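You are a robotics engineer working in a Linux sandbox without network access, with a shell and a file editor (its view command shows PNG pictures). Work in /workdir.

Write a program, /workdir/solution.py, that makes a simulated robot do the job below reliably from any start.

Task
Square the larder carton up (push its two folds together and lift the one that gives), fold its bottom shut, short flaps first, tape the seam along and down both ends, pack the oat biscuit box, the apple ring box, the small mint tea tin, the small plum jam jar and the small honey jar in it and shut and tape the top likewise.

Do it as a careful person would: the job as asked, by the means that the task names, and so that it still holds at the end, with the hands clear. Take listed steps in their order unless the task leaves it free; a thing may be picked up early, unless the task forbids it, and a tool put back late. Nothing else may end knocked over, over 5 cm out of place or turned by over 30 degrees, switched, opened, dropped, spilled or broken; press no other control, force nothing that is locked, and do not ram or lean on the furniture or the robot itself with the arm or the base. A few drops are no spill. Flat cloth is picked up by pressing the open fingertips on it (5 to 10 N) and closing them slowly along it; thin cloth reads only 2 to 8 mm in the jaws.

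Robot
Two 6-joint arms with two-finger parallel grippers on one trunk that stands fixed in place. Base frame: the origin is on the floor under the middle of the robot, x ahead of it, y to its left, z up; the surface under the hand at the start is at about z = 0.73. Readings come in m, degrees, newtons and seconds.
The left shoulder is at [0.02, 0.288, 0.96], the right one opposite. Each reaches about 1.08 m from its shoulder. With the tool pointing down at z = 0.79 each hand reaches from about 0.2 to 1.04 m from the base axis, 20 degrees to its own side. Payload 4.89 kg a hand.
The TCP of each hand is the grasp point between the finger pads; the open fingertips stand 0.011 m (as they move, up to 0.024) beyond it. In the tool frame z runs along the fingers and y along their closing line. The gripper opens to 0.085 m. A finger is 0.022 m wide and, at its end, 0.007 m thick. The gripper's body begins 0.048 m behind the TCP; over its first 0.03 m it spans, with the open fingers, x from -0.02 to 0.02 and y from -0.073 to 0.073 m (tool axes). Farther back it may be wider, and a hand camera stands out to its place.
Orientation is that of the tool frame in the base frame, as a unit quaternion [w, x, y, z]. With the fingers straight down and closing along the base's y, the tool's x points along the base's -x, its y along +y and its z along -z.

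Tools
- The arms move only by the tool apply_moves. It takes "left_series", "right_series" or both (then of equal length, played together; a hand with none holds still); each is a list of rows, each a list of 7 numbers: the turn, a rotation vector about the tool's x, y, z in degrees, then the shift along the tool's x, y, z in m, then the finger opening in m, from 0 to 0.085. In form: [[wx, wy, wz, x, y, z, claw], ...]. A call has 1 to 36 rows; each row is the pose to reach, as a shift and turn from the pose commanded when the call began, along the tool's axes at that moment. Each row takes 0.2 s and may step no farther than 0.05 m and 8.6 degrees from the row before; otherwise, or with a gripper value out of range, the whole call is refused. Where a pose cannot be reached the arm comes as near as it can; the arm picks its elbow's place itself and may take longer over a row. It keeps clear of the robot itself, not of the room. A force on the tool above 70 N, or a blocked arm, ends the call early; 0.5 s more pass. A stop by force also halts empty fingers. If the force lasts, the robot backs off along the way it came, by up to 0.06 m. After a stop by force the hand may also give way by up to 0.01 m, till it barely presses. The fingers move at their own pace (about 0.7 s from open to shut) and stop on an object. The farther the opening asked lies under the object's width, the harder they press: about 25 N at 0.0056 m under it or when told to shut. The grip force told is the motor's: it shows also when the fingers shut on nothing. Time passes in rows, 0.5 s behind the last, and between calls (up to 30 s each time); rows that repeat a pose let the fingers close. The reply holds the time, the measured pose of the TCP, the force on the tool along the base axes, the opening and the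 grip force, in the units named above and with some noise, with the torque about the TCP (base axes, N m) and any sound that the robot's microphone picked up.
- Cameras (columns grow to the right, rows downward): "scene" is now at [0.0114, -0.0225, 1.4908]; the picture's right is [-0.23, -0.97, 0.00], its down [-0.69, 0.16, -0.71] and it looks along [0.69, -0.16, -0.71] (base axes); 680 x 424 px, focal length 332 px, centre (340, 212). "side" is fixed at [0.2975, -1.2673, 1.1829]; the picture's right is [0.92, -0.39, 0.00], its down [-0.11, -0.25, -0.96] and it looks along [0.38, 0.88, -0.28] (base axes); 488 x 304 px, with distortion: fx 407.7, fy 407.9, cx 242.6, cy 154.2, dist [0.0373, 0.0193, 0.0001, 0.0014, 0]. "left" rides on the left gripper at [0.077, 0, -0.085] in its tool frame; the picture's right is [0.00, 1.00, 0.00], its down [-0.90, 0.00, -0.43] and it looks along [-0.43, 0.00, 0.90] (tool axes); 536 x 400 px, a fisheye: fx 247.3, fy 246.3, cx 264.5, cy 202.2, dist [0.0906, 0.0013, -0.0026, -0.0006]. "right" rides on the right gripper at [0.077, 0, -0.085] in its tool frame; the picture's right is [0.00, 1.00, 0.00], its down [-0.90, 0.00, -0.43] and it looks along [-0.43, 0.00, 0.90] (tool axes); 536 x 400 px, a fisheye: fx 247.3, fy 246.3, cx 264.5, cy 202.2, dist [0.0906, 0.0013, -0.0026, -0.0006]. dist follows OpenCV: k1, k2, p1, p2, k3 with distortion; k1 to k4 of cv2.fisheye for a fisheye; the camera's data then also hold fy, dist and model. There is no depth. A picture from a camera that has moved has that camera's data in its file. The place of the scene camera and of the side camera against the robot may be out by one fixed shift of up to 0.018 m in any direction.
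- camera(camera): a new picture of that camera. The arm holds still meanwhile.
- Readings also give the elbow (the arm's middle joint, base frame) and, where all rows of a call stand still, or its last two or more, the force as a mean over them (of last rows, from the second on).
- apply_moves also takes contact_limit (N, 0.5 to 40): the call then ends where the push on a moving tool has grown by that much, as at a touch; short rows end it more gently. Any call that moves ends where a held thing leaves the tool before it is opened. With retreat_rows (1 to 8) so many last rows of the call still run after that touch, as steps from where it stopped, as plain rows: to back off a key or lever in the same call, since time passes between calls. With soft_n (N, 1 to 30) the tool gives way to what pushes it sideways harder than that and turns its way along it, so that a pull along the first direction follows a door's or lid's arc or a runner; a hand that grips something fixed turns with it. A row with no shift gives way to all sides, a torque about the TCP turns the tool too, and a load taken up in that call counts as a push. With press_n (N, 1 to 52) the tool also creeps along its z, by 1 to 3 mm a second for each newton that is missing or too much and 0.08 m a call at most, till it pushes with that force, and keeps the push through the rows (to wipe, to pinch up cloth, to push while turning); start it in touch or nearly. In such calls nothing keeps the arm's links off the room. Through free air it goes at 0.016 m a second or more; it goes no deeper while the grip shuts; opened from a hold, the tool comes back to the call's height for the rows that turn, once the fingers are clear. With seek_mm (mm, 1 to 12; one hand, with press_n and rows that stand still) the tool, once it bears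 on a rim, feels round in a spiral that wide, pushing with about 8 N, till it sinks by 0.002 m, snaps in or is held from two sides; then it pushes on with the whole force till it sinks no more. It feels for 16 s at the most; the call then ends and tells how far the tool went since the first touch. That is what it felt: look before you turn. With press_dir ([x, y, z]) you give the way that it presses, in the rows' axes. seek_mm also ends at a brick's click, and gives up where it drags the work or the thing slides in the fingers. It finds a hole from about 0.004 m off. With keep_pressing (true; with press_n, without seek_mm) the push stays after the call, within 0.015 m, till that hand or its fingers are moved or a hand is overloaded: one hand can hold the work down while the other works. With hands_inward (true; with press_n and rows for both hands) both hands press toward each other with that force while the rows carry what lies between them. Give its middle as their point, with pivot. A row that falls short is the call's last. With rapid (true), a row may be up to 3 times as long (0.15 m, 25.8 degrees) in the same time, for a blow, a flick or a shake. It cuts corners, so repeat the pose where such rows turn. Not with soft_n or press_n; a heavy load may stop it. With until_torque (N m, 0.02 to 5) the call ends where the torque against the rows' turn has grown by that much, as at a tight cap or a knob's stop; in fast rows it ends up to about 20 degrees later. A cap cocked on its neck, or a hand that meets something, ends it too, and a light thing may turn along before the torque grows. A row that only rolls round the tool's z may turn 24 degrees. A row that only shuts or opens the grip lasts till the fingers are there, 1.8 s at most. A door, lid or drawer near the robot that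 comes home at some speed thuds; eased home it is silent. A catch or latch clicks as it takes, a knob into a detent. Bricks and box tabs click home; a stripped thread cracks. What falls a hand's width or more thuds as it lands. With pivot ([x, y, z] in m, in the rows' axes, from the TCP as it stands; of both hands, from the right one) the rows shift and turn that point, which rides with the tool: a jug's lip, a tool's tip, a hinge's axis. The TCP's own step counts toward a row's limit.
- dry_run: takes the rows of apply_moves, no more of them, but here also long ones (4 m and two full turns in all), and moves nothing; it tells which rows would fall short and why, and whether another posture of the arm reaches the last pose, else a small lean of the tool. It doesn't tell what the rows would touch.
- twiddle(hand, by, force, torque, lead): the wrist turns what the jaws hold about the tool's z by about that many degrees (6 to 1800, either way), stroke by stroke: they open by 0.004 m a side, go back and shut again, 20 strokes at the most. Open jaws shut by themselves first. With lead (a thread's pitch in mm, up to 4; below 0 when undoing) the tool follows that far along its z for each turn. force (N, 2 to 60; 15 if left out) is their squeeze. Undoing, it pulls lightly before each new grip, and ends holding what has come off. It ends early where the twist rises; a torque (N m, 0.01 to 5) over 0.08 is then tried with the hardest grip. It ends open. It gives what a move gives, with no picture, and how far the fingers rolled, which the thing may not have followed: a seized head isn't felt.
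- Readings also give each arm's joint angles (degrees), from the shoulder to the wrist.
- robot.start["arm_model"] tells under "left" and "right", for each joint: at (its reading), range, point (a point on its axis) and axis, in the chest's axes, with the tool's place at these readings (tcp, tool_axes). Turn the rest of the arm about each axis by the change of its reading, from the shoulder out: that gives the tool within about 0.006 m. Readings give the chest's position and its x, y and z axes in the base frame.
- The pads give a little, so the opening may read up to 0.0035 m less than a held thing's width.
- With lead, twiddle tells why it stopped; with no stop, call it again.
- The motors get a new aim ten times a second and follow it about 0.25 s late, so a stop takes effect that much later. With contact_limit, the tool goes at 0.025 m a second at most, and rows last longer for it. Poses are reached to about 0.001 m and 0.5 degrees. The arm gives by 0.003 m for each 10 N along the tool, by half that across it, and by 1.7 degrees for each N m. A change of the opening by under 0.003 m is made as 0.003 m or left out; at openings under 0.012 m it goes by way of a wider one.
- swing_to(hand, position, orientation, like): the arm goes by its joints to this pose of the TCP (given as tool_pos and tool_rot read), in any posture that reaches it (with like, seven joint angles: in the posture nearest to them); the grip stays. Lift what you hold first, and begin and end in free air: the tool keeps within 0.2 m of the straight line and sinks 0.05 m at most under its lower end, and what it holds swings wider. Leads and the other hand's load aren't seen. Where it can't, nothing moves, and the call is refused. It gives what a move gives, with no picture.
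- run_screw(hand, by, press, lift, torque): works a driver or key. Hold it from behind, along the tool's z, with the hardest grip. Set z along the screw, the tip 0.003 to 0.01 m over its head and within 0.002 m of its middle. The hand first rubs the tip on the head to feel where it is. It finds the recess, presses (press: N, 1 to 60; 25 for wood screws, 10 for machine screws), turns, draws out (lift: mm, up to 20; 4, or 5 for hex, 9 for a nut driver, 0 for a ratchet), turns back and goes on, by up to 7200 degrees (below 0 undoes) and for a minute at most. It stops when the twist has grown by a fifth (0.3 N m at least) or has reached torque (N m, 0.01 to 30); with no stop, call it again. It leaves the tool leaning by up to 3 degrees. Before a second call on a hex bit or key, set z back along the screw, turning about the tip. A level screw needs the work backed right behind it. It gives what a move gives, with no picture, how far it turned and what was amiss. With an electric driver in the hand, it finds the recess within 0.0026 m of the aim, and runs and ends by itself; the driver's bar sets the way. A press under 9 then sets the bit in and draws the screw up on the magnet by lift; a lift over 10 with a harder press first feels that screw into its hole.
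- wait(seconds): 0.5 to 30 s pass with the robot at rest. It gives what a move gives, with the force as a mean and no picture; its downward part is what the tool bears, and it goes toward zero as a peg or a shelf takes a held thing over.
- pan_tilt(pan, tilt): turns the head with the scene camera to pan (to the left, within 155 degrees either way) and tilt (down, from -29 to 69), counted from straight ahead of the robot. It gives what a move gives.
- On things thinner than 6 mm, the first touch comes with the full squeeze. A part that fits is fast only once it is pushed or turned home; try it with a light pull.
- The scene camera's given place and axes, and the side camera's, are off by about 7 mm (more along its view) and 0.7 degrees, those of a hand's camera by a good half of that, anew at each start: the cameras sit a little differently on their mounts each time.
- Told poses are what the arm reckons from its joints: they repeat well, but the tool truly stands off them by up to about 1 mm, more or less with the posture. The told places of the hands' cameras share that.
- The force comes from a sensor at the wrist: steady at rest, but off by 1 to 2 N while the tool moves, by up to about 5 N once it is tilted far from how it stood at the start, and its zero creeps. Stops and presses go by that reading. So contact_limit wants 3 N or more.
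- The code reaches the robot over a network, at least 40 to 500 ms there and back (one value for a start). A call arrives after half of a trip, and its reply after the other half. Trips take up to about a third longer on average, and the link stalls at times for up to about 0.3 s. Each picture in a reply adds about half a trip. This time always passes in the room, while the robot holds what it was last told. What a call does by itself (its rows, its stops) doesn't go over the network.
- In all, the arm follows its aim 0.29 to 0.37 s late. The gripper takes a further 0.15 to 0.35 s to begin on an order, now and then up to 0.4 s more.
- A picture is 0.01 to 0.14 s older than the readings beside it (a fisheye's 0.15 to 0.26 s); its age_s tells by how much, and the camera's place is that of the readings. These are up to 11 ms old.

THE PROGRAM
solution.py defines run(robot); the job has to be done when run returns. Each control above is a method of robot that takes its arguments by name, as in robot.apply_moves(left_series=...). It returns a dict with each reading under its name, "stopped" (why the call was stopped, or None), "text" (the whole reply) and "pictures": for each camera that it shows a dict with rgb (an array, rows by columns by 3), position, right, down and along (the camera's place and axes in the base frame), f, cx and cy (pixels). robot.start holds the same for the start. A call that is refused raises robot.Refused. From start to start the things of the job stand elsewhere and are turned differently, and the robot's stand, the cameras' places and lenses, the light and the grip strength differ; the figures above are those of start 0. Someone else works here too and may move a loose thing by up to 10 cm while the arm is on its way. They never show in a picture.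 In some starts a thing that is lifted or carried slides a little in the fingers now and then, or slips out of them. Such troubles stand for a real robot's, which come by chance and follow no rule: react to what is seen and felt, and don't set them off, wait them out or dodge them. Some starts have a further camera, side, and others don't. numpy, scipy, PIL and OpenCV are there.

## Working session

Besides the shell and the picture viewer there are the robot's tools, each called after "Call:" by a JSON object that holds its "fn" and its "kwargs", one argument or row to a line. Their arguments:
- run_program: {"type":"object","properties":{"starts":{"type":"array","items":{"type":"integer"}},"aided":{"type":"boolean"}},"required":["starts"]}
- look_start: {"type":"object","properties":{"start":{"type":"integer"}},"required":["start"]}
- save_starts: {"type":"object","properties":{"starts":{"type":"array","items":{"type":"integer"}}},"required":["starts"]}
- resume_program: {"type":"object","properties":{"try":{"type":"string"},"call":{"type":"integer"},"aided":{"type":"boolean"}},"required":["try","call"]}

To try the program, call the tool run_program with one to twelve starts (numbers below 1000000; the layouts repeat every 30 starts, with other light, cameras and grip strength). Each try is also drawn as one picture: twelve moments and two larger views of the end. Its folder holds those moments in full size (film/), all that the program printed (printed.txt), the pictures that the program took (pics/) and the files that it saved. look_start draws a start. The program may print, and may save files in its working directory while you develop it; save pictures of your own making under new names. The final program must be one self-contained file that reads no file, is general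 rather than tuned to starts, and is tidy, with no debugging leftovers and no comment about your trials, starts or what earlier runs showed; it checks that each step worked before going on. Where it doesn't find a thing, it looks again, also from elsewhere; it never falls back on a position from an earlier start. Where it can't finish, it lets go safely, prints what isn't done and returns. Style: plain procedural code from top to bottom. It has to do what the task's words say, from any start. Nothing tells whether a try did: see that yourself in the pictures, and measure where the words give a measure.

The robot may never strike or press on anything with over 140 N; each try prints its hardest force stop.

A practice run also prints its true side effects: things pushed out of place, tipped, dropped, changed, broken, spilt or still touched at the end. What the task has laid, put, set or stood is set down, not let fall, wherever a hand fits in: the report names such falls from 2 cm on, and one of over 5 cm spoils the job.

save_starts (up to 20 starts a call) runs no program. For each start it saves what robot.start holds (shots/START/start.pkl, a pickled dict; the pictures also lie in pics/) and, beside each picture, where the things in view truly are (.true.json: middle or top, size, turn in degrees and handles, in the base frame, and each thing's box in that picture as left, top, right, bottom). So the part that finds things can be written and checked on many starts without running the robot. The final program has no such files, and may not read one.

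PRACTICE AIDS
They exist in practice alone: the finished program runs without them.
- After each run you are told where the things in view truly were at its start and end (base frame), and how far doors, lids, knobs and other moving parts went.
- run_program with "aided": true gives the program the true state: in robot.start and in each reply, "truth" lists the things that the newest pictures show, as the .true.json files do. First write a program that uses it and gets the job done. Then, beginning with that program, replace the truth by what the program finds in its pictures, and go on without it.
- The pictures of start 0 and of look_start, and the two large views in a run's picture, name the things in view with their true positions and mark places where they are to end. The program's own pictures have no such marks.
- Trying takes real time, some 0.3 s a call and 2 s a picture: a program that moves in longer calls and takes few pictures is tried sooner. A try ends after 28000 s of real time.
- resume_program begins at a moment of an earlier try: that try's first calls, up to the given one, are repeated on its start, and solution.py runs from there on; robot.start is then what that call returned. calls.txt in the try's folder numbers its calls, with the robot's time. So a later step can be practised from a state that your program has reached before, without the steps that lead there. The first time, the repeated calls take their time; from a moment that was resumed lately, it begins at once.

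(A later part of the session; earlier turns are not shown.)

Call:
{"fn": "run_program", "kwargs": {
  "starts": [101,102,103,104,105,106,107,108,109,110,116,127]
}}

```text
start 101: the program ran to its end; ended at 1314 s after 370 calls; force stops 0; side effects: none; picture: runs/064_start101/film.png
truly, at the start (base frame, m): larder carton middle [0.787, -0.259, 0.732], turned -96.0 degrees; oat biscuit box middle [0.791, -0.007, 0.761], turned -116.0 degrees; larder carton inside top [0.742, -0.254, 0.808], turned -96.0 degrees; apple ring box middle [0.882, -0.027, 0.765], turned -116.0 degrees; small mint tea tin middle [0.837, 0.087, 0.774], turned -116.0 degrees; small plum jam jar middle [0.751, 0.114, 0.771], turned -116.0 degrees; small honey jar middle [0.708, 0.028, 0.771], turned -116.0 degrees; larder carton back bottom flap middle [0.682, -0.398, 0.741], turned to 0.0 degrees (shut 90.0, open 0.0); larder carton right bottom flap middle [0.682, -0.434, 0.734], turned to -0.0 degrees (shut 90.0, open 0.0); larder carton front bottom flap middle [0.698, -0.249, 0.732], turned to 0.0 degrees (shut 90.0, open 0.0); larder carton back wall middle [0.77, -0.408, 0.741], turned to 178.0 degrees (shut 90.0, open 0.0); larder carton left bottom flap middle [0.706, -0.215, 0.738], turned to 0.0 degrees (shut 90.0, open 0.0); larder carton right wall middle [0.766, -0.443, 0.734], turned to 2.0 degrees (shut 90.0, open 0.0); larder carton left wall middle [0.791, -0.224, 0.738], turned to 2.0 degrees (shut 90.0, open 0.0); larder carton back top flap middle [0.859, -0.418, 0.741], turned to 0.0 degrees (shut 90.0, open 0.0); larder carton right top flap middle [0.851, -0.452, 0.734], turned to -0.0 degrees (shut 90.0, open 0.0)
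truly, at the end (base frame, m): larder carton middle [0.793, -0.244, 0.782], turned -45.0 degrees; oat biscuit box middle [0.684, -0.284, 0.758], turned 135.0 degrees; larder carton inside top [0.738, -0.298, 0.738], turned -45.0 degrees; apple ring box middle [0.75, -0.362, 0.762], turned 133.0 degrees; small mint tea tin middle [0.762, -0.273, 0.767], turned 135.0 degrees; small plum jam jar middle [0.713, -0.231, 0.768], turned -11.0 degrees; small honey jar middle [0.805, -0.323, 0.768], turned 170.0 degrees
truly, parts that move: larder carton back bottom flap turns from 90 (shut) to 0 (open) degrees: 0 at the start, -7.7 to 90.3 on the way, 90 at the end; larder carton right bottom flap turns from 90 (shut) to 0 (open) degrees: -0 at the start, -0 to 119 on the way, 89.7 at the end; larder carton front bottom flap turns from 90 (shut) to 0 (open) degrees: 0 at the start, 0 to 90.3 on the way, 90 at the end; larder carton back wall turns from 90 (shut) to 0 (open) degrees: 178 at the start, 45 to 178 on the way, 90.4 at the end; larder carton left bottom flap turns from 90 (shut) to 0 (open) degrees: 0 at the start, 0 to 121.2 on the way, 89.7 at the end; larder carton right wall turns from 90 (shut) to 0 (open) degrees: 2 at the start, 2 to 135 on the way, 89.6 at the end; larder carton left wall turns from 90 (shut) to 0 (open) degrees: 2 at the start, 2 to 135 on the way, 89.6 at the end; larder carton back top flap turns from 90 (shut) to 0 (open) degrees: 0 at the start, -8.1 to 90.3 on the way, 90.2 at the end
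The carton is packed and taped shut.

start 102: the program ran to its end; ended at 1851 s after 328 calls; force stops 0; side effects: none; picture: runs/064_start102/film.png
truly, at the start (base frame, m): larder carton middle [0.74, -0.285, 0.732], turned -90.0 degrees; oat biscuit box middle [0.73, -0.061, 0.761], turned -105.0 degrees; larder carton inside top [0.695, -0.285, 0.808], turned -90.0 degrees; apple ring box middle [0.823, -0.062, 0.765], turned -105.0 degrees; small mint tea tin middle [0.757, 0.04, 0.774], turned -105.0 degrees; small plum jam jar middle [0.666, 0.049, 0.771], turned -105.0 degrees; small honey jar middle [0.642, -0.044, 0.771], turned -105.0 degrees; larder goods board middle [0.741, -0.02, 0.735], turned -105.0 degrees; larder carton back bottom flap middle [0.651, -0.435, 0.741], turned to 0.0 degrees (shut 90.0, open 0.0); larder carton front bottom flap middle [0.651, -0.285, 0.732], turned to 0.0 degrees (shut 90.0, open 0.0); larder carton left bottom flap middle [0.655, -0.25, 0.738], turned to 0.0 degrees (shut 90.0, open 0.0); larder carton right bottom flap middle [0.655, -0.47, 0.734], turned to -0.0 degrees (shut 90.0, open 0.0); larder carton back wall middle [0.74, -0.435, 0.741], turned to 178.0 degrees (shut 90.0, open 0.0); larder carton left wall middle [0.74, -0.25, 0.738], turned to 2.0 degrees (shut 90.0, open 0.0); larder carton right wall middle [0.74, -0.47, 0.734], turned to 2.0 degrees (shut 90.0, open 0.0); larder carton back top flap middle [0.829, -0.435, 0.741], turned to 0.0 degrees (shut 90.0, open 0.0)
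truly, at the end (base frame, m): larder carton middle [0.793, -0.285, 0.782], turned -45.0 degrees; oat biscuit box middle [0.684, -0.326, 0.758], turned 135.0 degrees; larder carton inside top [0.739, -0.339, 0.738], turned -45.0 degrees; apple ring box middle [0.823, -0.062, 0.765], turned -105.0 degrees; small mint tea tin middle [0.757, 0.04, 0.774], turned -105.0 degrees; small plum jam jar middle [0.666, 0.049, 0.771], turned -105.0 degrees; small honey jar middle [0.64, -0.159, 0.761], turned -105.0 degrees; larder carton back top flap middle [0.684, -0.394, 0.871], turned to -0.0 degrees (shut 90.0, open 0.0)
truly, parts that move: larder carton back bottom flap turns from 90 (shut) to 0 (open) degrees: 0 at the start, -9.4 to 90.3 on the way, 90.1 at the end; larder carton front bottom flap turns from 90 (shut) to 0 (open) degrees: 0 at the start, 0 to 90.3 on the way, 90.2 at the end; larder carton left bottom flap turns from 90 (shut) to 0 (open) degrees: 0 at the start, 0 to 128.9 on the way, 89.9 at the end; larder carton right bottom flap turns from 90 (shut) to 0 (open) degrees: -0 at the start, -0 to 113.5 on the way, 89.9 at the end; larder carton back wall turns from 90 (shut) to 0 (open) degrees: 178 at the start, 45 to 178 on the way, 90.1 at the end; larder carton left wall turns from 90 (shut) to 0 (open) degrees: 2 at the start, 2 to 135 on the way, 89.9 at the end; larder carton right wall turns from 90 (shut) to 0 (open) degrees: 2 at the start, 2 to 135 on the way, 89.9 at the end; larder carton back top flap turns from 90 (shut) to 0 (open) degrees: 0 at the start, -8.1 to 3.5 on the way, -0 at the end
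pack the apple ring box: the apple ring box is not to be seen
pack the apple ring box: the apple ring box is not to be seen
pack the apple ring box: the apple ring box is not to be seen
pack the apple ring box: the apple ring box is not to be seen
Not done: pack the apple ring box; pack the mint tea tin; pack the plum jam jar; pack the honey jar; fold the top shut; tape the top

start 103: the program ran to its end; ended at 1403 s after 387 calls; force stops 0; side effects: none; picture: runs/064_start103/film.png
truly, at the start (base frame, m): larder carton middle [0.758, -0.179, 0.732], turned -99.0 degrees; oat biscuit box middle [0.738, 0.123, 0.761], turned -168.0 degrees; larder carton inside top [0.714, -0.172, 0.808], turned -99.0 degrees; apple ring box middle [0.779, 0.04, 0.765], turned -168.0 degrees; small mint tea tin middle [0.84, 0.145, 0.774], turned -168.0 degrees; small plum jam jar middle [0.807, 0.23, 0.771], turned -168.0 degrees; small honey jar middle [0.713, 0.21, 0.771], turned -168.0 degrees; larder carton back bottom flap middle [0.647, -0.313, 0.741], turned to 0.0 degrees (shut 90.0, open 0.0); larder carton back wall middle [0.735, -0.327, 0.741], turned to 178.0 degrees (shut 90.0, open 0.0); larder carton right bottom flap middle [0.645, -0.349, 0.734], turned to -0.0 degrees (shut 90.0, open 0.0); larder carton front bottom flap middle [0.67, -0.165, 0.732], turned to 0.0 degrees (shut 90.0, open 0.0); larder carton left bottom flap middle [0.679, -0.131, 0.738], turned to 0.0 degrees (shut 90.0, open 0.0); larder carton left wall middle [0.763, -0.144, 0.738], turned to 2.0 degrees (shut 90.0, open 0.0); larder carton back top flap middle [0.822, -0.34, 0.741], turned to 0.0 degrees (shut 90.0, open 0.0); larder carton front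 top flap middle [0.845, -0.192, 0.732], turned to 0.0 degrees (shut 90.0, open 0.0); larder carton left top flap middle [0.847, -0.157, 0.738], turned to 0.0 degrees (shut 90.0, open 0.0)
truly, at the end (base frame, m): larder carton middle [0.793, -0.172, 0.782], turned -45.0 degrees; oat biscuit box middle [0.683, -0.207, 0.758], turned -46.0 degrees; larder carton inside top [0.738, -0.226, 0.738], turned -45.0 degrees; apple ring box middle [0.754, -0.289, 0.762], turned 133.0 degrees; small mint tea tin middle [0.764, -0.199, 0.767], turned 134.0 degrees; small plum jam jar middle [0.709, -0.155, 0.768], turned -62.0 degrees; small honey jar middle [0.813, -0.251, 0.768], turned 117.0 degrees
truly, parts that move: larder carton back bottom flap turns from 90 (shut) to 0 (open) degrees: 0 at the start, -5 to 90.3 on the way, 90 at the end; larder carton back wall turns from 90 (shut) to 0 (open) degrees: 178 at the start, 45 to 178 on the way, 90.3 at the end; larder carton right bottom flap turns from 90 (shut) to 0 (open) degrees: -0 at the start, -0 to 112.5 on the way, 89.7 at the end; larder carton front bottom flap turns from 90 (shut) to 0 (open) degrees: 0 at the start, 0 to 90.3 on the way, 90 at the end; larder carton left bottom flap turns from 90 (shut) to 0 (open) degrees: 0 at the start, 0 to 133.2 on the way, 89.7 at the end; larder carton left wall turns from 90 (shut) to 0 (open) degrees: 2 at the start, 2 to 135 on the way, 89.7 at the end; larder carton back top flap turns from 90 (shut) to 0 (open) degrees: 0 at the start, -4.7 to 90.3 on the way, 90.2 at the end; larder carton front top flap turns from 90 (shut) to 0 (open) degrees: 0 at the start, 0 to 90.3 on the way, 90.3 at the end
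pack the apple ring box: the apple ring box is not in the jaws
The carton is packed and taped shut.

start 104: the program ran to its end; ended at 1312 s after 383 calls; force stops 0; side effects: none; picture: runs/064_start104/film.png
truly, at the start (base frame, m): larder carton middle [0.822, -0.261, 0.732], turned -92.0 degrees; oat biscuit box middle [0.877, -0.007, 0.761], turned -123.0 degrees; larder carton inside top [0.778, -0.259, 0.808], turned -92.0 degrees; apple ring box middle [0.964, -0.038, 0.765], turned -123.0 degrees; small mint tea tin middle [0.934, 0.08, 0.774], turned -123.0 degrees; small plum jam jar middle [0.851, 0.117, 0.771], turned -123.0 degrees; small honey jar middle [0.799, 0.037, 0.771], turned -123.0 degrees; larder carton back bottom flap middle [0.727, -0.407, 0.741], turned to 0.0 degrees (shut 90.0, open 0.0); larder carton right bottom flap middle [0.729, -0.442, 0.734], turned to -0.0 degrees (shut 90.0, open 0.0); larder carton right wall middle [0.814, -0.446, 0.734], turned to 2.0 degrees (shut 90.0, open 0.0); larder carton back wall middle [0.816, -0.411, 0.741], turned to 178.0 degrees (shut 90.0, open 0.0); larder carton front bottom flap middle [0.734, -0.257, 0.732], turned to 0.0 degrees (shut 90.0, open 0.0); larder carton right top flap middle [0.899, -0.449, 0.734], turned to -0.0 degrees (shut 90.0, open 0.0); larder carton back top flap middle [0.904, -0.415, 0.741], turned to 0.0 degrees (shut 90.0, open 0.0); larder carton left bottom flap middle [0.739, -0.222, 0.738], turned to 0.0 degrees (shut 90.0, open 0.0); larder carton left wall middle [0.824, -0.226, 0.738], turned to 2.0 degrees (shut 90.0, open 0.0)
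truly, at the end (base frame, m): larder carton middle [0.84, -0.191, 0.782], turned -45.0 degrees; oat biscuit box middle [0.732, -0.23, 0.758], turned -45.0 degrees; larder carton inside top [0.786, -0.245, 0.738], turned -45.0 degrees; apple ring box middle [0.803, -0.31, 0.762], turned 132.0 degrees; small mint tea tin middle [0.813, -0.22, 0.767], turned 135.0 degrees; small plum jam jar middle [0.765, -0.172, 0.768], turned -20.0 degrees; small honey jar middle [0.861, -0.267, 0.768], turned 161.0 degrees
truly, parts that move: larder carton back bottom flap turns from 90 (shut) to 0 (open) degrees: 0 at the start, -7 to 90.3 on the way, 90 at the end; larder carton right bottom flap turns from 90 (shut) to 0 (open) degrees: -0 at the start, -0 to 115.2 on the way, 89.7 at the end; larder carton right wall turns from 90 (shut) to 0 (open) degrees: 2 at the start, 2 to 135 on the way, 89.2 at the end; larder carton back wall turns from 90 (shut) to 0 (open) degrees: 178 at the start, 45 to 178 on the way, 90.8 at the end; larder carton front bottom flap turns from 90 (shut) to 0 (open) degrees: 0 at the start, 0 to 90.3 on the way, 90 at the end; larder carton right top flap turns from 90 (shut) to 0 (open) degrees: -0 at the start, -0 to 111.9 on the way, 90 at the end; larder carton back top flap turns from 90 (shut) to 0 (open) degrees: 0 at the start, -5.8 to 90.3 on the way, 90.2 at the end; larder carton left bottom flap turns from 90 (shut) to 0 (open) degrees: 0 at the start, 0 to 124.6 on the way, 89.7 at the end
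The carton is packed and taped shut.

start 105: the program ran to its end; ended at 1412 s after 376 calls; force stops 0; side effects: none; picture: runs/064_start105/film.png
truly, at the start (base frame, m): larder carton middle [0.766, -0.133, 0.732], turned -67.0 degrees; oat biscuit box middle [0.817, 0.2, 0.761], turned 32.0 degrees; larder carton inside top [0.725, -0.15, 0.808], turned -67.0 degrees; apple ring box middle [0.751, 0.264, 0.765], turned 32.0 degrees; small mint tea tin middle [0.729, 0.145, 0.774], turned 32.0 degrees; small plum jam jar middle [0.788, 0.076, 0.771], turned 32.0 degrees; small honey jar middle [0.87, 0.126, 0.771], turned 32.0 degrees; larder goods board middle [0.781, 0.177, 0.735], turned 32.0 degrees; larder carton front bottom flap middle [0.684, -0.167, 0.732], turned to 0.0 degrees (shut 90.0, open 0.0); larder carton left bottom flap middle [0.674, -0.133, 0.738], turned to 0.0 degrees (shut 90.0, open 0.0); larder carton back bottom flap middle [0.742, -0.305, 0.741], turned to 0.0 degrees (shut 90.0, open 0.0); larder carton right bottom flap middle [0.759, -0.336, 0.734], turned to -0.0 degrees (shut 90.0, open 0.0); larder carton left wall middle [0.752, -0.1, 0.738], turned to 2.0 degrees (shut 90.0, open 0.0); larder carton back wall middle [0.824, -0.271, 0.741], turned to 178.0 degrees (shut 90.0, open 0.0)
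truly, at the end (base frame, m): larder carton middle [0.843, -0.184, 0.782], turned -45.0 degrees; oat biscuit box middle [0.732, -0.222, 0.758], turned 135.0 degrees; larder carton inside top [0.789, -0.239, 0.738], turned -45.0 degrees; apple ring box middle [0.801, -0.307, 0.762], turned -45.0 degrees; small mint tea tin middle [0.814, -0.212, 0.767], turned 45.0 degrees; small plum jam jar middle [0.765, -0.164, 0.768], turned 134.0 degrees; small honey jar middle [0.862, -0.264, 0.768], turned -43.0 degrees
truly, parts that move: larder carton front bottom flap turns from 90 (shut) to 0 (open) degrees: 0 at the start, 0 to 90.3 on the way, 90 at the end; larder carton left bottom flap turns from 90 (shut) to 0 (open) degrees: 0 at the start, 0 to 120.2 on the way, 89.7 at the end; larder carton back bottom flap turns from 90 (shut) to 0 (open) degrees: 0 at the start, -7.3 to 90.3 on the way, 90 at the end; larder carton right bottom flap turns from 90 (shut) to 0 (open) degrees: -0 at the start, -0 to 117.1 on the way, 89.7 at the end; larder carton left wall turns from 90 (shut) to 0 (open) degrees: 2 at the start, 2 to 134.9 on the way, 89.2 at the end; larder carton back wall turns from 90 (shut) to 0 (open) degrees: 178 at the start, 45.1 to 178 on the way, 90.8 at the end; larder carton back top flap turns from 90 (shut) to 0 (open) degrees: 0 at the start, -7.4 to 90.3 on the way, 90.2 at the end; larder carton front top flap turns from 90 (shut) to 0 (open) degrees: 0 at the start, 0 to 90.3 on the way, 90.3 at the end
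The carton is packed and taped shut.

start 106: the program ran to its end; ended at 1374 s after 402 calls; force stops 0; side effects: none; picture: runs/064_start106/film.png
truly, at the start (base frame, m): oat biscuit box middle [0.812, 0.143, 0.761], turned -16.0 degrees; larder carton inside top [0.745, -0.135, 0.808], turned -90.0 degrees; apple ring box middle [0.817, 0.236, 0.765], turned -16.0 degrees; small mint tea tin middle [0.713, 0.172, 0.774], turned -16.0 degrees; small plum jam jar middle [0.701, 0.082, 0.771], turned -16.0 degrees; small honey jar middle [0.793, 0.055, 0.771], turned -16.0 degrees; larder carton back bottom flap middle [0.701, -0.285, 0.741], turned to 0.0 degrees (shut 90.0, open 0.0); larder carton front bottom flap middle [0.701, -0.135, 0.732], turned to 0.0 degrees (shut 90.0, open 0.0); larder carton left bottom flap middle [0.705, -0.1, 0.738], turned to 0.0 degrees (shut 90.0, open 0.0); larder carton right bottom flap middle [0.705, -0.32, 0.734], turned to -0.0 degrees (shut 90.0, open 0.0); larder carton back wall middle [0.79, -0.285, 0.741], turned to 178.0 degrees (shut 90.0, open 0.0); larder carton left wall middle [0.79, -0.1, 0.738], turned to 2.0 degrees (shut 90.0, open 0.0); larder carton right wall middle [0.79, -0.32, 0.734], turned to 2.0 degrees (shut 90.0, open 0.0); larder carton back top flap middle [0.879, -0.285, 0.741], turned to 0.0 degrees (shut 90.0, open 0.0); larder carton left top flap middle [0.875, -0.1, 0.738], turned to 0.0 degrees (shut 90.0, open 0.0); larder carton front top flap middle [0.879, -0.135, 0.732], turned to 0.0 degrees (shut 90.0, open 0.0)
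truly, at the end (base frame, m): larder carton middle [0.844, -0.174, 0.782], turned -45.0 degrees; oat biscuit box middle [0.735, -0.214, 0.758], turned 134.0 degrees; larder carton inside top [0.789, -0.228, 0.738], turned -45.0 degrees; apple ring box middle [0.804, -0.291, 0.762], turned -47.0 degrees; small mint tea tin middle [0.816, -0.203, 0.767], turned -45.0 degrees; small plum jam jar middle [0.765, -0.154, 0.768], turned 89.0 degrees; small honey jar middle [0.862, -0.253, 0.768], turned -91.0 degrees
truly, parts that move: larder carton back bottom flap turns from 90 (shut) to 0 (open) degrees: 0 at the start, -7.3 to 90.3 on the way, 90 at the end; larder carton front bottom flap turns from 90 (shut) to 0 (open) degrees: 0 at the start, 0 to 90.3 on the way, 90 at the end; larder carton left bottom flap turns from 90 (shut) to 0 (open) degrees: 0 at the start, 0 to 117.3 on the way, 89.7 at the end; larder carton right bottom flap turns from 90 (shut) to 0 (open) degrees: -0 at the start, -0 to 121.5 on the way, 89.7 at the end; larder carton back wall turns from 90 (shut) to 0 (open) degrees: 178 at the start, 45 to 178 on the way, 90.3 at the end; larder carton left wall turns from 90 (shut) to 0 (open) degrees: 2 at the start, 2 to 135 on the way, 89.7 at the end; larder carton right wall turns from 90 (shut) to 0 (open) degrees: 2 at the start, 2 to 135 on the way, 89.7 at the end; larder carton back top flap turns from 90 (shut) to 0 (open) degrees: 0 at the start, -7.4 to 90.3 on the way, 90.2 at the end
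square the carton up: the carton had to be pushed clear of its neighbours first
The carton is packed and taped shut.

start 107: the program ran to its end; ended at 1491 s after 415 calls; force stops 0; side effects: none; picture: runs/064_start107/film.png
truly, at the start (base frame, m): larder carton middle [0.84, -0.185, 0.732], turned -90.0 degrees; oat biscuit box middle [0.894, 0.151, 0.761], turned 32.0 degrees; larder carton inside top [0.795, -0.185, 0.808], turned -90.0 degrees; apple ring box middle [0.827, 0.216, 0.765], turned 32.0 degrees; small mint tea tin middle [0.806, 0.096, 0.774], turned 32.0 degrees; small plum jam jar middle [0.866, 0.027, 0.771], turned 32.0 degrees; small honey jar middle [0.947, 0.078, 0.771], turned 32.0 degrees; larder carton front bottom flap middle [0.751, -0.185, 0.732], turned to 0.0 degrees (shut 90.0, open 0.0); larder carton left bottom flap middle [0.755, -0.15, 0.738], turned to 0.0 degrees (shut 90.0, open 0.0); larder carton back bottom flap middle [0.751, -0.335, 0.741], turned to 0.0 degrees (shut 90.0, open 0.0); larder goods board middle [0.858, 0.129, 0.735], turned 32.0 degrees; larder carton right bottom flap middle [0.755, -0.37, 0.734], turned to -0.0 degrees (shut 90.0, open 0.0); larder carton left wall middle [0.84, -0.15, 0.738], turned to 2.0 degrees (shut 90.0, open 0.0)
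truly, at the end (base frame, m): larder carton middle [0.894, -0.165, 0.782], turned -46.0 degrees; oat biscuit box middle [0.786, -0.202, 0.758], turned 134.0 degrees; larder carton inside top [0.839, -0.218, 0.738], turned -46.0 degrees; apple ring box middle [0.852, -0.284, 0.762], turned -47.0 degrees; small mint tea tin middle [0.866, -0.195, 0.767], turned -136.0 degrees; small plum jam jar middle [0.814, -0.151, 0.768], turned 149.0 degrees; small honey jar middle [0.908, -0.244, 0.768], turned -57.0 degrees
truly, parts that move: larder carton front bottom flap turns from 90 (shut) to 0 (open) degrees: 0 at the start, 0 to 90.3 on the way, 90 at the end; larder carton left bottom flap turns from 90 (shut) to 0 (open) degrees: 0 at the start, 0 to 128.4 on the way, 89.7 at the end; larder carton back bottom flap turns from 90 (shut) to 0 (open) degrees: 0 at the start, -4.8 to 90.3 on the way, 90 at the end; larder carton right bottom flap turns from 90 (shut) to 0 (open) degrees: -0 at the start, -0 to 112.1 on the way, 89.7 at the end; larder carton left wall turns from 90 (shut) to 0 (open) degrees: 2 at the start, 2 to 135 on the way, 89.5 at the end; larder carton back wall turns from 90 (shut) to 0 (open) degrees: 178 at the start, 45 to 178 on the way, 90.5 at the end; larder carton back top flap turns from 90 (shut) to 0 (open) degrees: 0 at the start, -4.9 to 90.3 on the way, 90.2 at the end; larder carton front top flap turns from 90 (shut) to 0 (open) degrees: 0 at the start, 0 to 90.3 on the way, 90.3 at the end
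The carton is packed and taped shut.

start 108: the program ran to its end; ended at 1307 s after 362 calls; force stops 0; side effects: none; picture: runs/064_start108/film.png
truly, at the start (base frame, m): larder carton middle [0.791, -0.215, 0.732], turned -60.0 degrees; oat biscuit box middle [0.775, 0.129, 0.761], turned 69.0 degrees; larder carton inside top [0.752, -0.237, 0.808], turned -60.0 degrees; apple ring box middle [0.683, 0.14, 0.765], turned 69.0 degrees; small mint tea tin middle [0.738, 0.032, 0.774], turned 69.0 degrees; small plum jam jar middle [0.827, 0.013, 0.771], turned 69.0 degrees; small honey jar middle [0.861, 0.102, 0.771], turned 69.0 degrees; larder carton left bottom flap middle [0.7, -0.227, 0.738], turned to 0.0 degrees (shut 90.0, open 0.0); larder carton front bottom flap middle [0.714, -0.259, 0.732], turned to 0.0 degrees (shut 90.0, open 0.0); larder carton left wall middle [0.773, -0.185, 0.738], turned to 2.0 degrees (shut 90.0, open 0.0); larder carton back bottom flap middle [0.789, -0.389, 0.741], turned to 0.0 degrees (shut 90.0, open 0.0); larder goods board middle [0.76, 0.089, 0.735], turned 69.0 degrees; larder carton right bottom flap middle [0.81, -0.418, 0.734], turned to -0.0 degrees (shut 90.0, open 0.0); larder carton back wall middle [0.866, -0.345, 0.741], turned to 178.0 degrees (shut 90.0, open 0.0); larder carton left top flap middle [0.846, -0.142, 0.738], turned to 0.0 degrees (shut 90.0, open 0.0); larder carton front top flap middle [0.867, -0.17, 0.732], turned to 0.0 degrees (shut 90.0, open 0.0)
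truly, at the end (base frame, m): larder carton middle [0.795, -0.207, 0.782], turned -45.0 degrees; oat biscuit box middle [0.689, -0.25, 0.758], turned 135.0 degrees; larder carton inside top [0.741, -0.261, 0.738], turned -45.0 degrees; apple ring box middle [0.754, -0.326, 0.762], turned -46.0 degrees; small mint tea tin middle [0.766, -0.239, 0.767], turned 136.0 degrees; small plum jam jar middle [0.716, -0.197, 0.768], turned -168.0 degrees; small honey jar middle [0.809, -0.289, 0.768], turned -10.0 degrees
truly, parts that move: larder carton left bottom flap turns from 90 (shut) to 0 (open) degrees: 0 at the start, 0 to 132.7 on the way, 89.7 at the end; larder carton front bottom flap turns from 90 (shut) to 0 (open) degrees: 0 at the start, 0 to 90.3 on the way, 90 at the end; larder carton left wall turns from 90 (shut) to 0 (open) degrees: 2 at the start, 2 to 135 on the way, 89 at the end; larder carton back bottom flap turns from 90 (shut) to 0 (open) degrees: 0 at the start, -5.8 to 90.3 on the way, 90 at the end; larder carton right bottom flap turns from 90 (shut) to 0 (open) degrees: -0 at the start, -0 to 113.5 on the way, 89.7 at the end; larder carton back wall turns from 90 (shut) to 0 (open) degrees: 178 at the start, 45 to 178 on the way, 91 at the end; larder carton left top flap turns from 90 (shut) to 0 (open) degrees: 0 at the start, 0 to 112 on the way, 90 at the end; larder carton front top flap turns from 90 (shut) to 0 (open) degrees: 0 at the start, 0 to 90.3 on the way, 90.3 at the end
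The carton is packed and taped shut.

start 109: the program ran to its end; ended at 1719 s after 467 calls; force stops 0; side effects: none; picture: runs/064_start109/film.png
truly, at the start (base frame, m): larder carton middle [0.715, -0.219, 0.732], turned -65.0 degrees; oat biscuit box middle [0.898, 0.1, 0.761], turned -9.0 degrees; larder carton inside top [0.675, -0.238, 0.808], turned -65.0 degrees; apple ring box middle [0.89, 0.192, 0.765], turned -9.0 degrees; small mint tea tin middle [0.795, 0.115, 0.774], turned -9.0 degrees; small plum jam jar middle [0.796, 0.024, 0.771], turned -9.0 degrees; small honey jar middle [0.891, 0.01, 0.771], turned -9.0 degrees; larder carton back bottom flap middle [0.697, -0.392, 0.741], turned to 0.0 degrees (shut 90.0, open 0.0); larder carton front bottom flap middle [0.634, -0.256, 0.732], turned to 0.0 degrees (shut 90.0, open 0.0); larder carton left bottom flap middle [0.623, -0.223, 0.738], turned to 0.0 degrees (shut 90.0, open 0.0); larder carton right bottom flap middle [0.716, -0.422, 0.734], turned to -0.0 degrees (shut 90.0, open 0.0); larder carton back wall middle [0.778, -0.355, 0.741], turned to 178.0 degrees (shut 90.0, open 0.0); larder carton left wall middle [0.7, -0.187, 0.738], turned to 2.0 degrees (shut 90.0, open 0.0); larder carton right wall middle [0.793, -0.387, 0.734], turned to 2.0 degrees (shut 90.0, open 0.0); larder carton back top flap middle [0.859, -0.317, 0.741], turned to 0.0 degrees (shut 90.0, open 0.0); blue tape gun middle [0.757, -0.596, 0.759], turned 1.0 degrees
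truly, at the end (base frame, m): larder carton middle [0.784, -0.205, 0.782], turned -45.0 degrees; oat biscuit box middle [0.677, -0.246, 0.758], turned 134.0 degrees; larder carton inside top [0.73, -0.26, 0.738], turned -45.0 degrees; apple ring box middle [0.742, -0.324, 0.762], turned -45.0 degrees; small mint tea tin middle [0.758, -0.238, 0.767], turned -135.0 degrees; small plum jam jar middle [0.711, -0.188, 0.768], turned 111.0 degrees; small honey jar middle [0.801, -0.286, 0.768], turned -69.0 degrees
truly, parts that move: larder carton back bottom flap turns from 90 (shut) to 0 (open) degrees: 0 at the start, -7.3 to 90.3 on the way, 90 at the end; larder carton front bottom flap turns from 90 (shut) to 0 (open) degrees: 0 at the start, 0 to 90.3 on the way, 90 at the end; larder carton left bottom flap turns from 90 (shut) to 0 (open) degrees: 0 at the start, 0 to 116.8 on the way, 89.7 at the end; larder carton right bottom flap turns from 90 (shut) to 0 (open) degrees: -0 at the start, -0 to 122.6 on the way, 89.7 at the end; larder carton back wall turns from 90 (shut) to 0 (open) degrees: 178 at the start, 45 to 178 on the way, 90.9 at the end; larder carton left wall turns from 90 (shut) to 0 (open) degrees: 2 at the start, 2 to 135 on the way, 89.1 at the end; larder carton right wall turns from 90 (shut) to 0 (open) degrees: 2 at the start, 2 to 135 on the way, 89.1 at the end; larder carton back top flap turns from 90 (shut) to 0 (open) degrees: 0 at the start, -6.9 to 90.3 on the way, 90.2 at the end
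square the carton up: the carton had to be pushed clear of its neighbours first
tape the bottom: it slipped out of the fingers
The carton is packed and taped shut.

start 110: the program ran to its end; ended at 1626 s after 442 calls; force stops 0; side effects: none; picture: runs/064_start110/film.png
truly, at the start (base frame, m): larder carton middle [0.801, -0.269, 0.732], turned -68.0 degrees; oat biscuit box middle [0.873, 0.142, 0.761], turned 135.0 degrees; larder carton inside top [0.76, -0.286, 0.808], turned -68.0 degrees; apple ring box middle [0.824, 0.064, 0.765], turned 135.0 degrees; small mint tea tin middle [0.946, 0.068, 0.774], turned 135.0 degrees; small plum jam jar middle [1.0, 0.141, 0.771], turned 135.0 degrees; small honey jar middle [0.933, 0.21, 0.771], turned 135.0 degrees; larder carton back bottom flap middle [0.775, -0.442, 0.741], turned to 0.0 degrees (shut 90.0, open 0.0); larder carton front bottom flap middle [0.719, -0.303, 0.732], turned to 0.0 degrees (shut 90.0, open 0.0); larder carton right bottom flap middle [0.792, -0.473, 0.734], turned to -0.0 degrees (shut 90.0, open 0.0); larder carton left bottom flap middle [0.709, -0.269, 0.738], turned to 0.0 degrees (shut 90.0, open 0.0); larder carton back wall middle [0.857, -0.408, 0.741], turned to 178.0 degrees (shut 90.0, open 0.0); larder carton left wall middle [0.788, -0.237, 0.738], turned to 2.0 degrees (shut 90.0, open 0.0); larder carton back top flap middle [0.94, -0.375, 0.741], turned to 0.0 degrees (shut 90.0, open 0.0); larder carton front top flap middle [0.883, -0.236, 0.732], turned to 0.0 degrees (shut 90.0, open 0.0); larder carton left top flap middle [0.866, -0.205, 0.738], turned to 0.0 degrees (shut 90.0, open 0.0)
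truly, at the end (base frame, m): larder carton middle [0.842, -0.234, 0.782], turned -45.0 degrees; oat biscuit box middle [0.726, -0.282, 0.758], turned -44.0 degrees; larder carton inside top [0.787, -0.288, 0.738], turned -45.0 degrees; apple ring box middle [0.796, -0.352, 0.762], turned 135.0 degrees; small mint tea tin middle [0.813, -0.265, 0.767], turned -45.0 degrees; small plum jam jar middle [0.764, -0.222, 0.768], turned -79.0 degrees; small honey jar middle [0.852, -0.312, 0.768], turned 57.0 degrees
truly, parts that move: larder carton back bottom flap turns from 90 (shut) to 0 (open) degrees: 0 at the start, -7.1 to 90.3 on the way, 90 at the end; larder carton front bottom flap turns from 90 (shut) to 0 (open) degrees: 0 at the start, 0 to 90.3 on the way, 90 at the end; larder carton right bottom flap turns from 90 (shut) to 0 (open) degrees: -0 at the start, -0 to 113.3 on the way, 89.7 at the end; larder carton left bottom flap turns from 90 (shut) to 0 (open) degrees: 0 at the start, 0 to 127.6 on the way, 89.7 at the end; larder carton back wall turns from 90 (shut) to 0 (open) degrees: 178 at the start, 45 to 178 on the way, 90.5 at the end; larder carton left wall turns from 90 (shut) to 0 (open) degrees: 2 at the start, 2 to 135 on the way, 89.5 at the end; larder carton back top flap turns from 90 (shut) to 0 (open) degrees: 0 at the start, -7.1 to 90.3 on the way, 90.2 at the end; larder carton front top flap turns from 90 (shut) to 0 (open) degrees: 0 at the start, 0 to 90.3 on the way, 90.3 at the end
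square the carton up: the carton had to be pushed clear of its neighbours first
The carton is packed and taped shut.

start 116: the program ran to its end; ended at 1446 s after 415 calls; force stops 0; side effects: none; picture: runs/064_start116/film.png
truly, at the start (base frame, m): larder carton middle [0.858, -0.316, 0.732], turned -89.0 degrees; oat biscuit box middle [0.916, 0.046, 0.761], turned -178.0 degrees; larder carton inside top [0.813, -0.317, 0.808], turned -89.0 degrees; apple ring box middle [0.941, -0.043, 0.765], turned -178.0 degrees; small mint tea tin middle [1.019, 0.05, 0.774], turned -178.0 degrees; small plum jam jar middle [1.002, 0.14, 0.771], turned -178.0 degrees; small honey jar middle [0.906, 0.136, 0.771], turned -178.0 degrees; larder carton back bottom flap middle [0.771, -0.467, 0.741], turned to 0.0 degrees (shut 90.0, open 0.0); larder carton right bottom flap middle [0.775, -0.502, 0.734], turned to -0.0 degrees (shut 90.0, open 0.0); larder carton front bottom flap middle [0.769, -0.317, 0.732], turned to 0.0 degrees (shut 90.0, open 0.0); larder carton left bottom flap middle [0.772, -0.282, 0.738], turned to 0.0 degrees (shut 90.0, open 0.0); larder carton back wall middle [0.859, -0.466, 0.741], turned to 178.0 degrees (shut 90.0, open 0.0); larder carton left wall middle [0.857, -0.281, 0.738], turned to 2.0 degrees (shut 90.0, open 0.0); larder carton back top flap middle [0.948, -0.465, 0.741], turned to 0.0 degrees (shut 90.0, open 0.0)
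truly, at the end (base frame, m): larder carton middle [0.935, -0.248, 0.782], turned -50.0 degrees; oat biscuit box middle [0.826, -0.286, 0.758], turned -50.0 degrees; larder carton inside top [0.877, -0.297, 0.738], turned -50.0 degrees; apple ring box middle [0.881, -0.363, 0.762], turned 130.0 degrees; small mint tea tin middle [0.907, -0.281, 0.767], turned -140.0 degrees; small plum jam jar middle [0.861, -0.236, 0.768], turned -84.0 degrees; small honey jar middle [0.938, -0.33, 0.768], turned 99.0 degrees
truly, parts that move: larder carton back bottom flap turns from 90 (shut) to 0 (open) degrees: 0 at the start, -7.7 to 90.3 on the way, 90 at the end; larder carton right bottom flap turns from 90 (shut) to 0 (open) degrees: -0 at the start, -0 to 119 on the way, 89.7 at the end; larder carton front bottom flap turns from 90 (shut) to 0 (open) degrees: 0 at the start, -1.5 to 90.3 on the way, 90 at the end; larder carton left bottom flap turns from 90 (shut) to 0 (open) degrees: 0 at the start, 0 to 115.6 on the way, 89.7 at the end; larder carton back wall turns from 90 (shut) to 0 (open) degrees: 178 at the start, 45 to 178 on the way, 90.8 at the end; larder carton left wall turns from 90 (shut) to 0 (open) degrees: 2 at the start, 2 to 135 on the way, 89.2 at the end; larder carton back top flap turns from 90 (shut) to 0 (open) degrees: 0 at the start, -7.6 to 90.3 on the way, 90.3 at the end; larder carton front top flap turns from 90 (shut) to 0 (open) degrees: 0 at the start, 0 to 90.3 on the way, 90.3 at the end
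The carton is packed and taped shut.

start 127: the program ran to its end; ended at 1270 s after 363 calls; force stops 0; side effects: none; picture: runs/064_start127/film.png
truly, at the start (base frame, m): larder carton middle [0.863, -0.306, 0.732], turned -95.0 degrees; oat biscuit box middle [0.87, 0.003, 0.761], turned 1.0 degrees; larder carton inside top [0.818, -0.302, 0.808], turned -95.0 degrees; apple ring box middle [0.847, 0.093, 0.765], turned 1.0 degrees; small mint tea tin middle [0.766, 0.002, 0.774], turned 1.0 degrees; small plum jam jar middle [0.781, -0.087, 0.771], turned 1.0 degrees; small honey jar middle [0.877, -0.086, 0.771], turned 1.0 degrees; larder carton back bottom flap middle [0.76, -0.447, 0.741], turned to 0.0 degrees (shut 90.0, open 0.0); larder carton front bottom flap middle [0.774, -0.297, 0.732], turned to 0.0 degrees (shut 90.0, open 0.0); larder carton left bottom flap middle [0.782, -0.263, 0.738], turned to 0.0 degrees (shut 90.0, open 0.0); larder carton back wall middle [0.849, -0.455, 0.741], turned to 178.0 degrees (shut 90.0, open 0.0); larder carton left wall middle [0.866, -0.271, 0.738], turned to 2.0 degrees (shut 90.0, open 0.0); larder carton back top flap middle [0.937, -0.463, 0.741], turned to 0.0 degrees (shut 90.0, open 0.0); larder carton front top flap middle [0.951, -0.314, 0.732], turned to 0.0 degrees (shut 90.0, open 0.0); larder carton left top flap middle [0.951, -0.279, 0.738], turned to 0.0 degrees (shut 90.0, open 0.0)
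truly, at the end (base frame, m): larder carton middle [0.935, -0.255, 0.782], turned -50.0 degrees; oat biscuit box middle [0.823, -0.283, 0.758], turned 130.0 degrees; larder carton inside top [0.876, -0.305, 0.738], turned -50.0 degrees; apple ring box middle [0.889, -0.369, 0.762], turned -48.0 degrees; small mint tea tin middle [0.903, -0.279, 0.767], turned 130.0 degrees; small plum jam jar middle [0.855, -0.232, 0.768], turned 118.0 degrees; small honey jar middle [0.947, -0.334, 0.768], turned -94.0 degrees
truly, parts that move: larder carton back bottom flap turns from 90 (shut) to 0 (open) degrees: 0 at the start, -7.6 to 90.3 on the way, 90 at the end; larder carton front bottom flap turns from 90 (shut) to 0 (open) degrees: 0 at the start, 0 to 90.3 on the way, 90 at the end; larder carton left bottom flap turns from 90 (shut) to 0 (open) degrees: 0 at the start, 0 to 119.7 on the way, 89.7 at the end; larder carton back wall turns from 90 (shut) to 0 (open) degrees: 178 at the start, 45 to 178 on the way, 90.6 at the end; larder carton left wall turns from 90 (shut) to 0 (open) degrees: 2 at the start, 2 to 135 on the way, 89.4 at the end; larder carton back top flap turns from 90 (shut) to 0 (open) degrees: 0 at the start, -7.7 to 90.3 on the way, 90.2 at the end; larder carton front top flap turns from 90 (shut) to 0 (open) degrees: 0 at the start, 0 to 90.3 on the way, 90.3 at the end; larder carton left top flap turns from 90 (shut) to 0 (open) degrees: 0 at the start, 0 to 110.7 on the way, 90 at the end
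The carton is packed and taped shut.
```

```bash
cd /workdir; ls; ls runs | tail -15; ls runs/064_start102 runs/064_start102/film | head -50; cmp final.py solution.py && echo same
```

```text
__pycache__
build.sh
cam.py
coarse.pkl
data.py
dev.py
ed.py
exp_drop.py
exp_edge.py
exp_lay.py
exp_long.py
exp_looks.py
exp_square.py
exp_stand.py
exp_tape1.py
fake.py
fakeall.sh
feas.py
final.py
g1.py
g10.py
g11.py
g2.py
g3.py
g4.py
g5.py
g6.py
g7.py
g8.py
g9.py
lay.py
leaf.pkl
lib.py
main.py
offs.sh
ov.py
pics
rec.py
rolls.py
runs
sheet.py
shots
show.py
solution.py
src
src_057
src_062
start0
strip.py
t_close.py
t_col.py
t_false.py
t_fit.py
t_goods.py
t_hue2.py
t_hues.py
t_laid.py
t_lay.py
t_leaf.py
t_left.py
t_table.py
tru.py
vis.py
walls.py
work.pkl
wrapper.py
063_start26
063_start6
063_start7
064_start101
064_start102
064_start103
064_start104
064_start105
064_start106
064_start107
064_start108
064_start109
064_start110
064_start116
064_start127
runs/064_start102:
calls.txt
film
film.png
pics
printed.txt
solution.py

runs/064_start102/film:
00_0s.png
01_42s.png
02_79s.png
03_147s.png
04_275s.png
05_399s.png
06_622s.png
07_795s.png
08_1021s.png
09_1280s.png
10_1528s.png
11_1851s.png
same
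```

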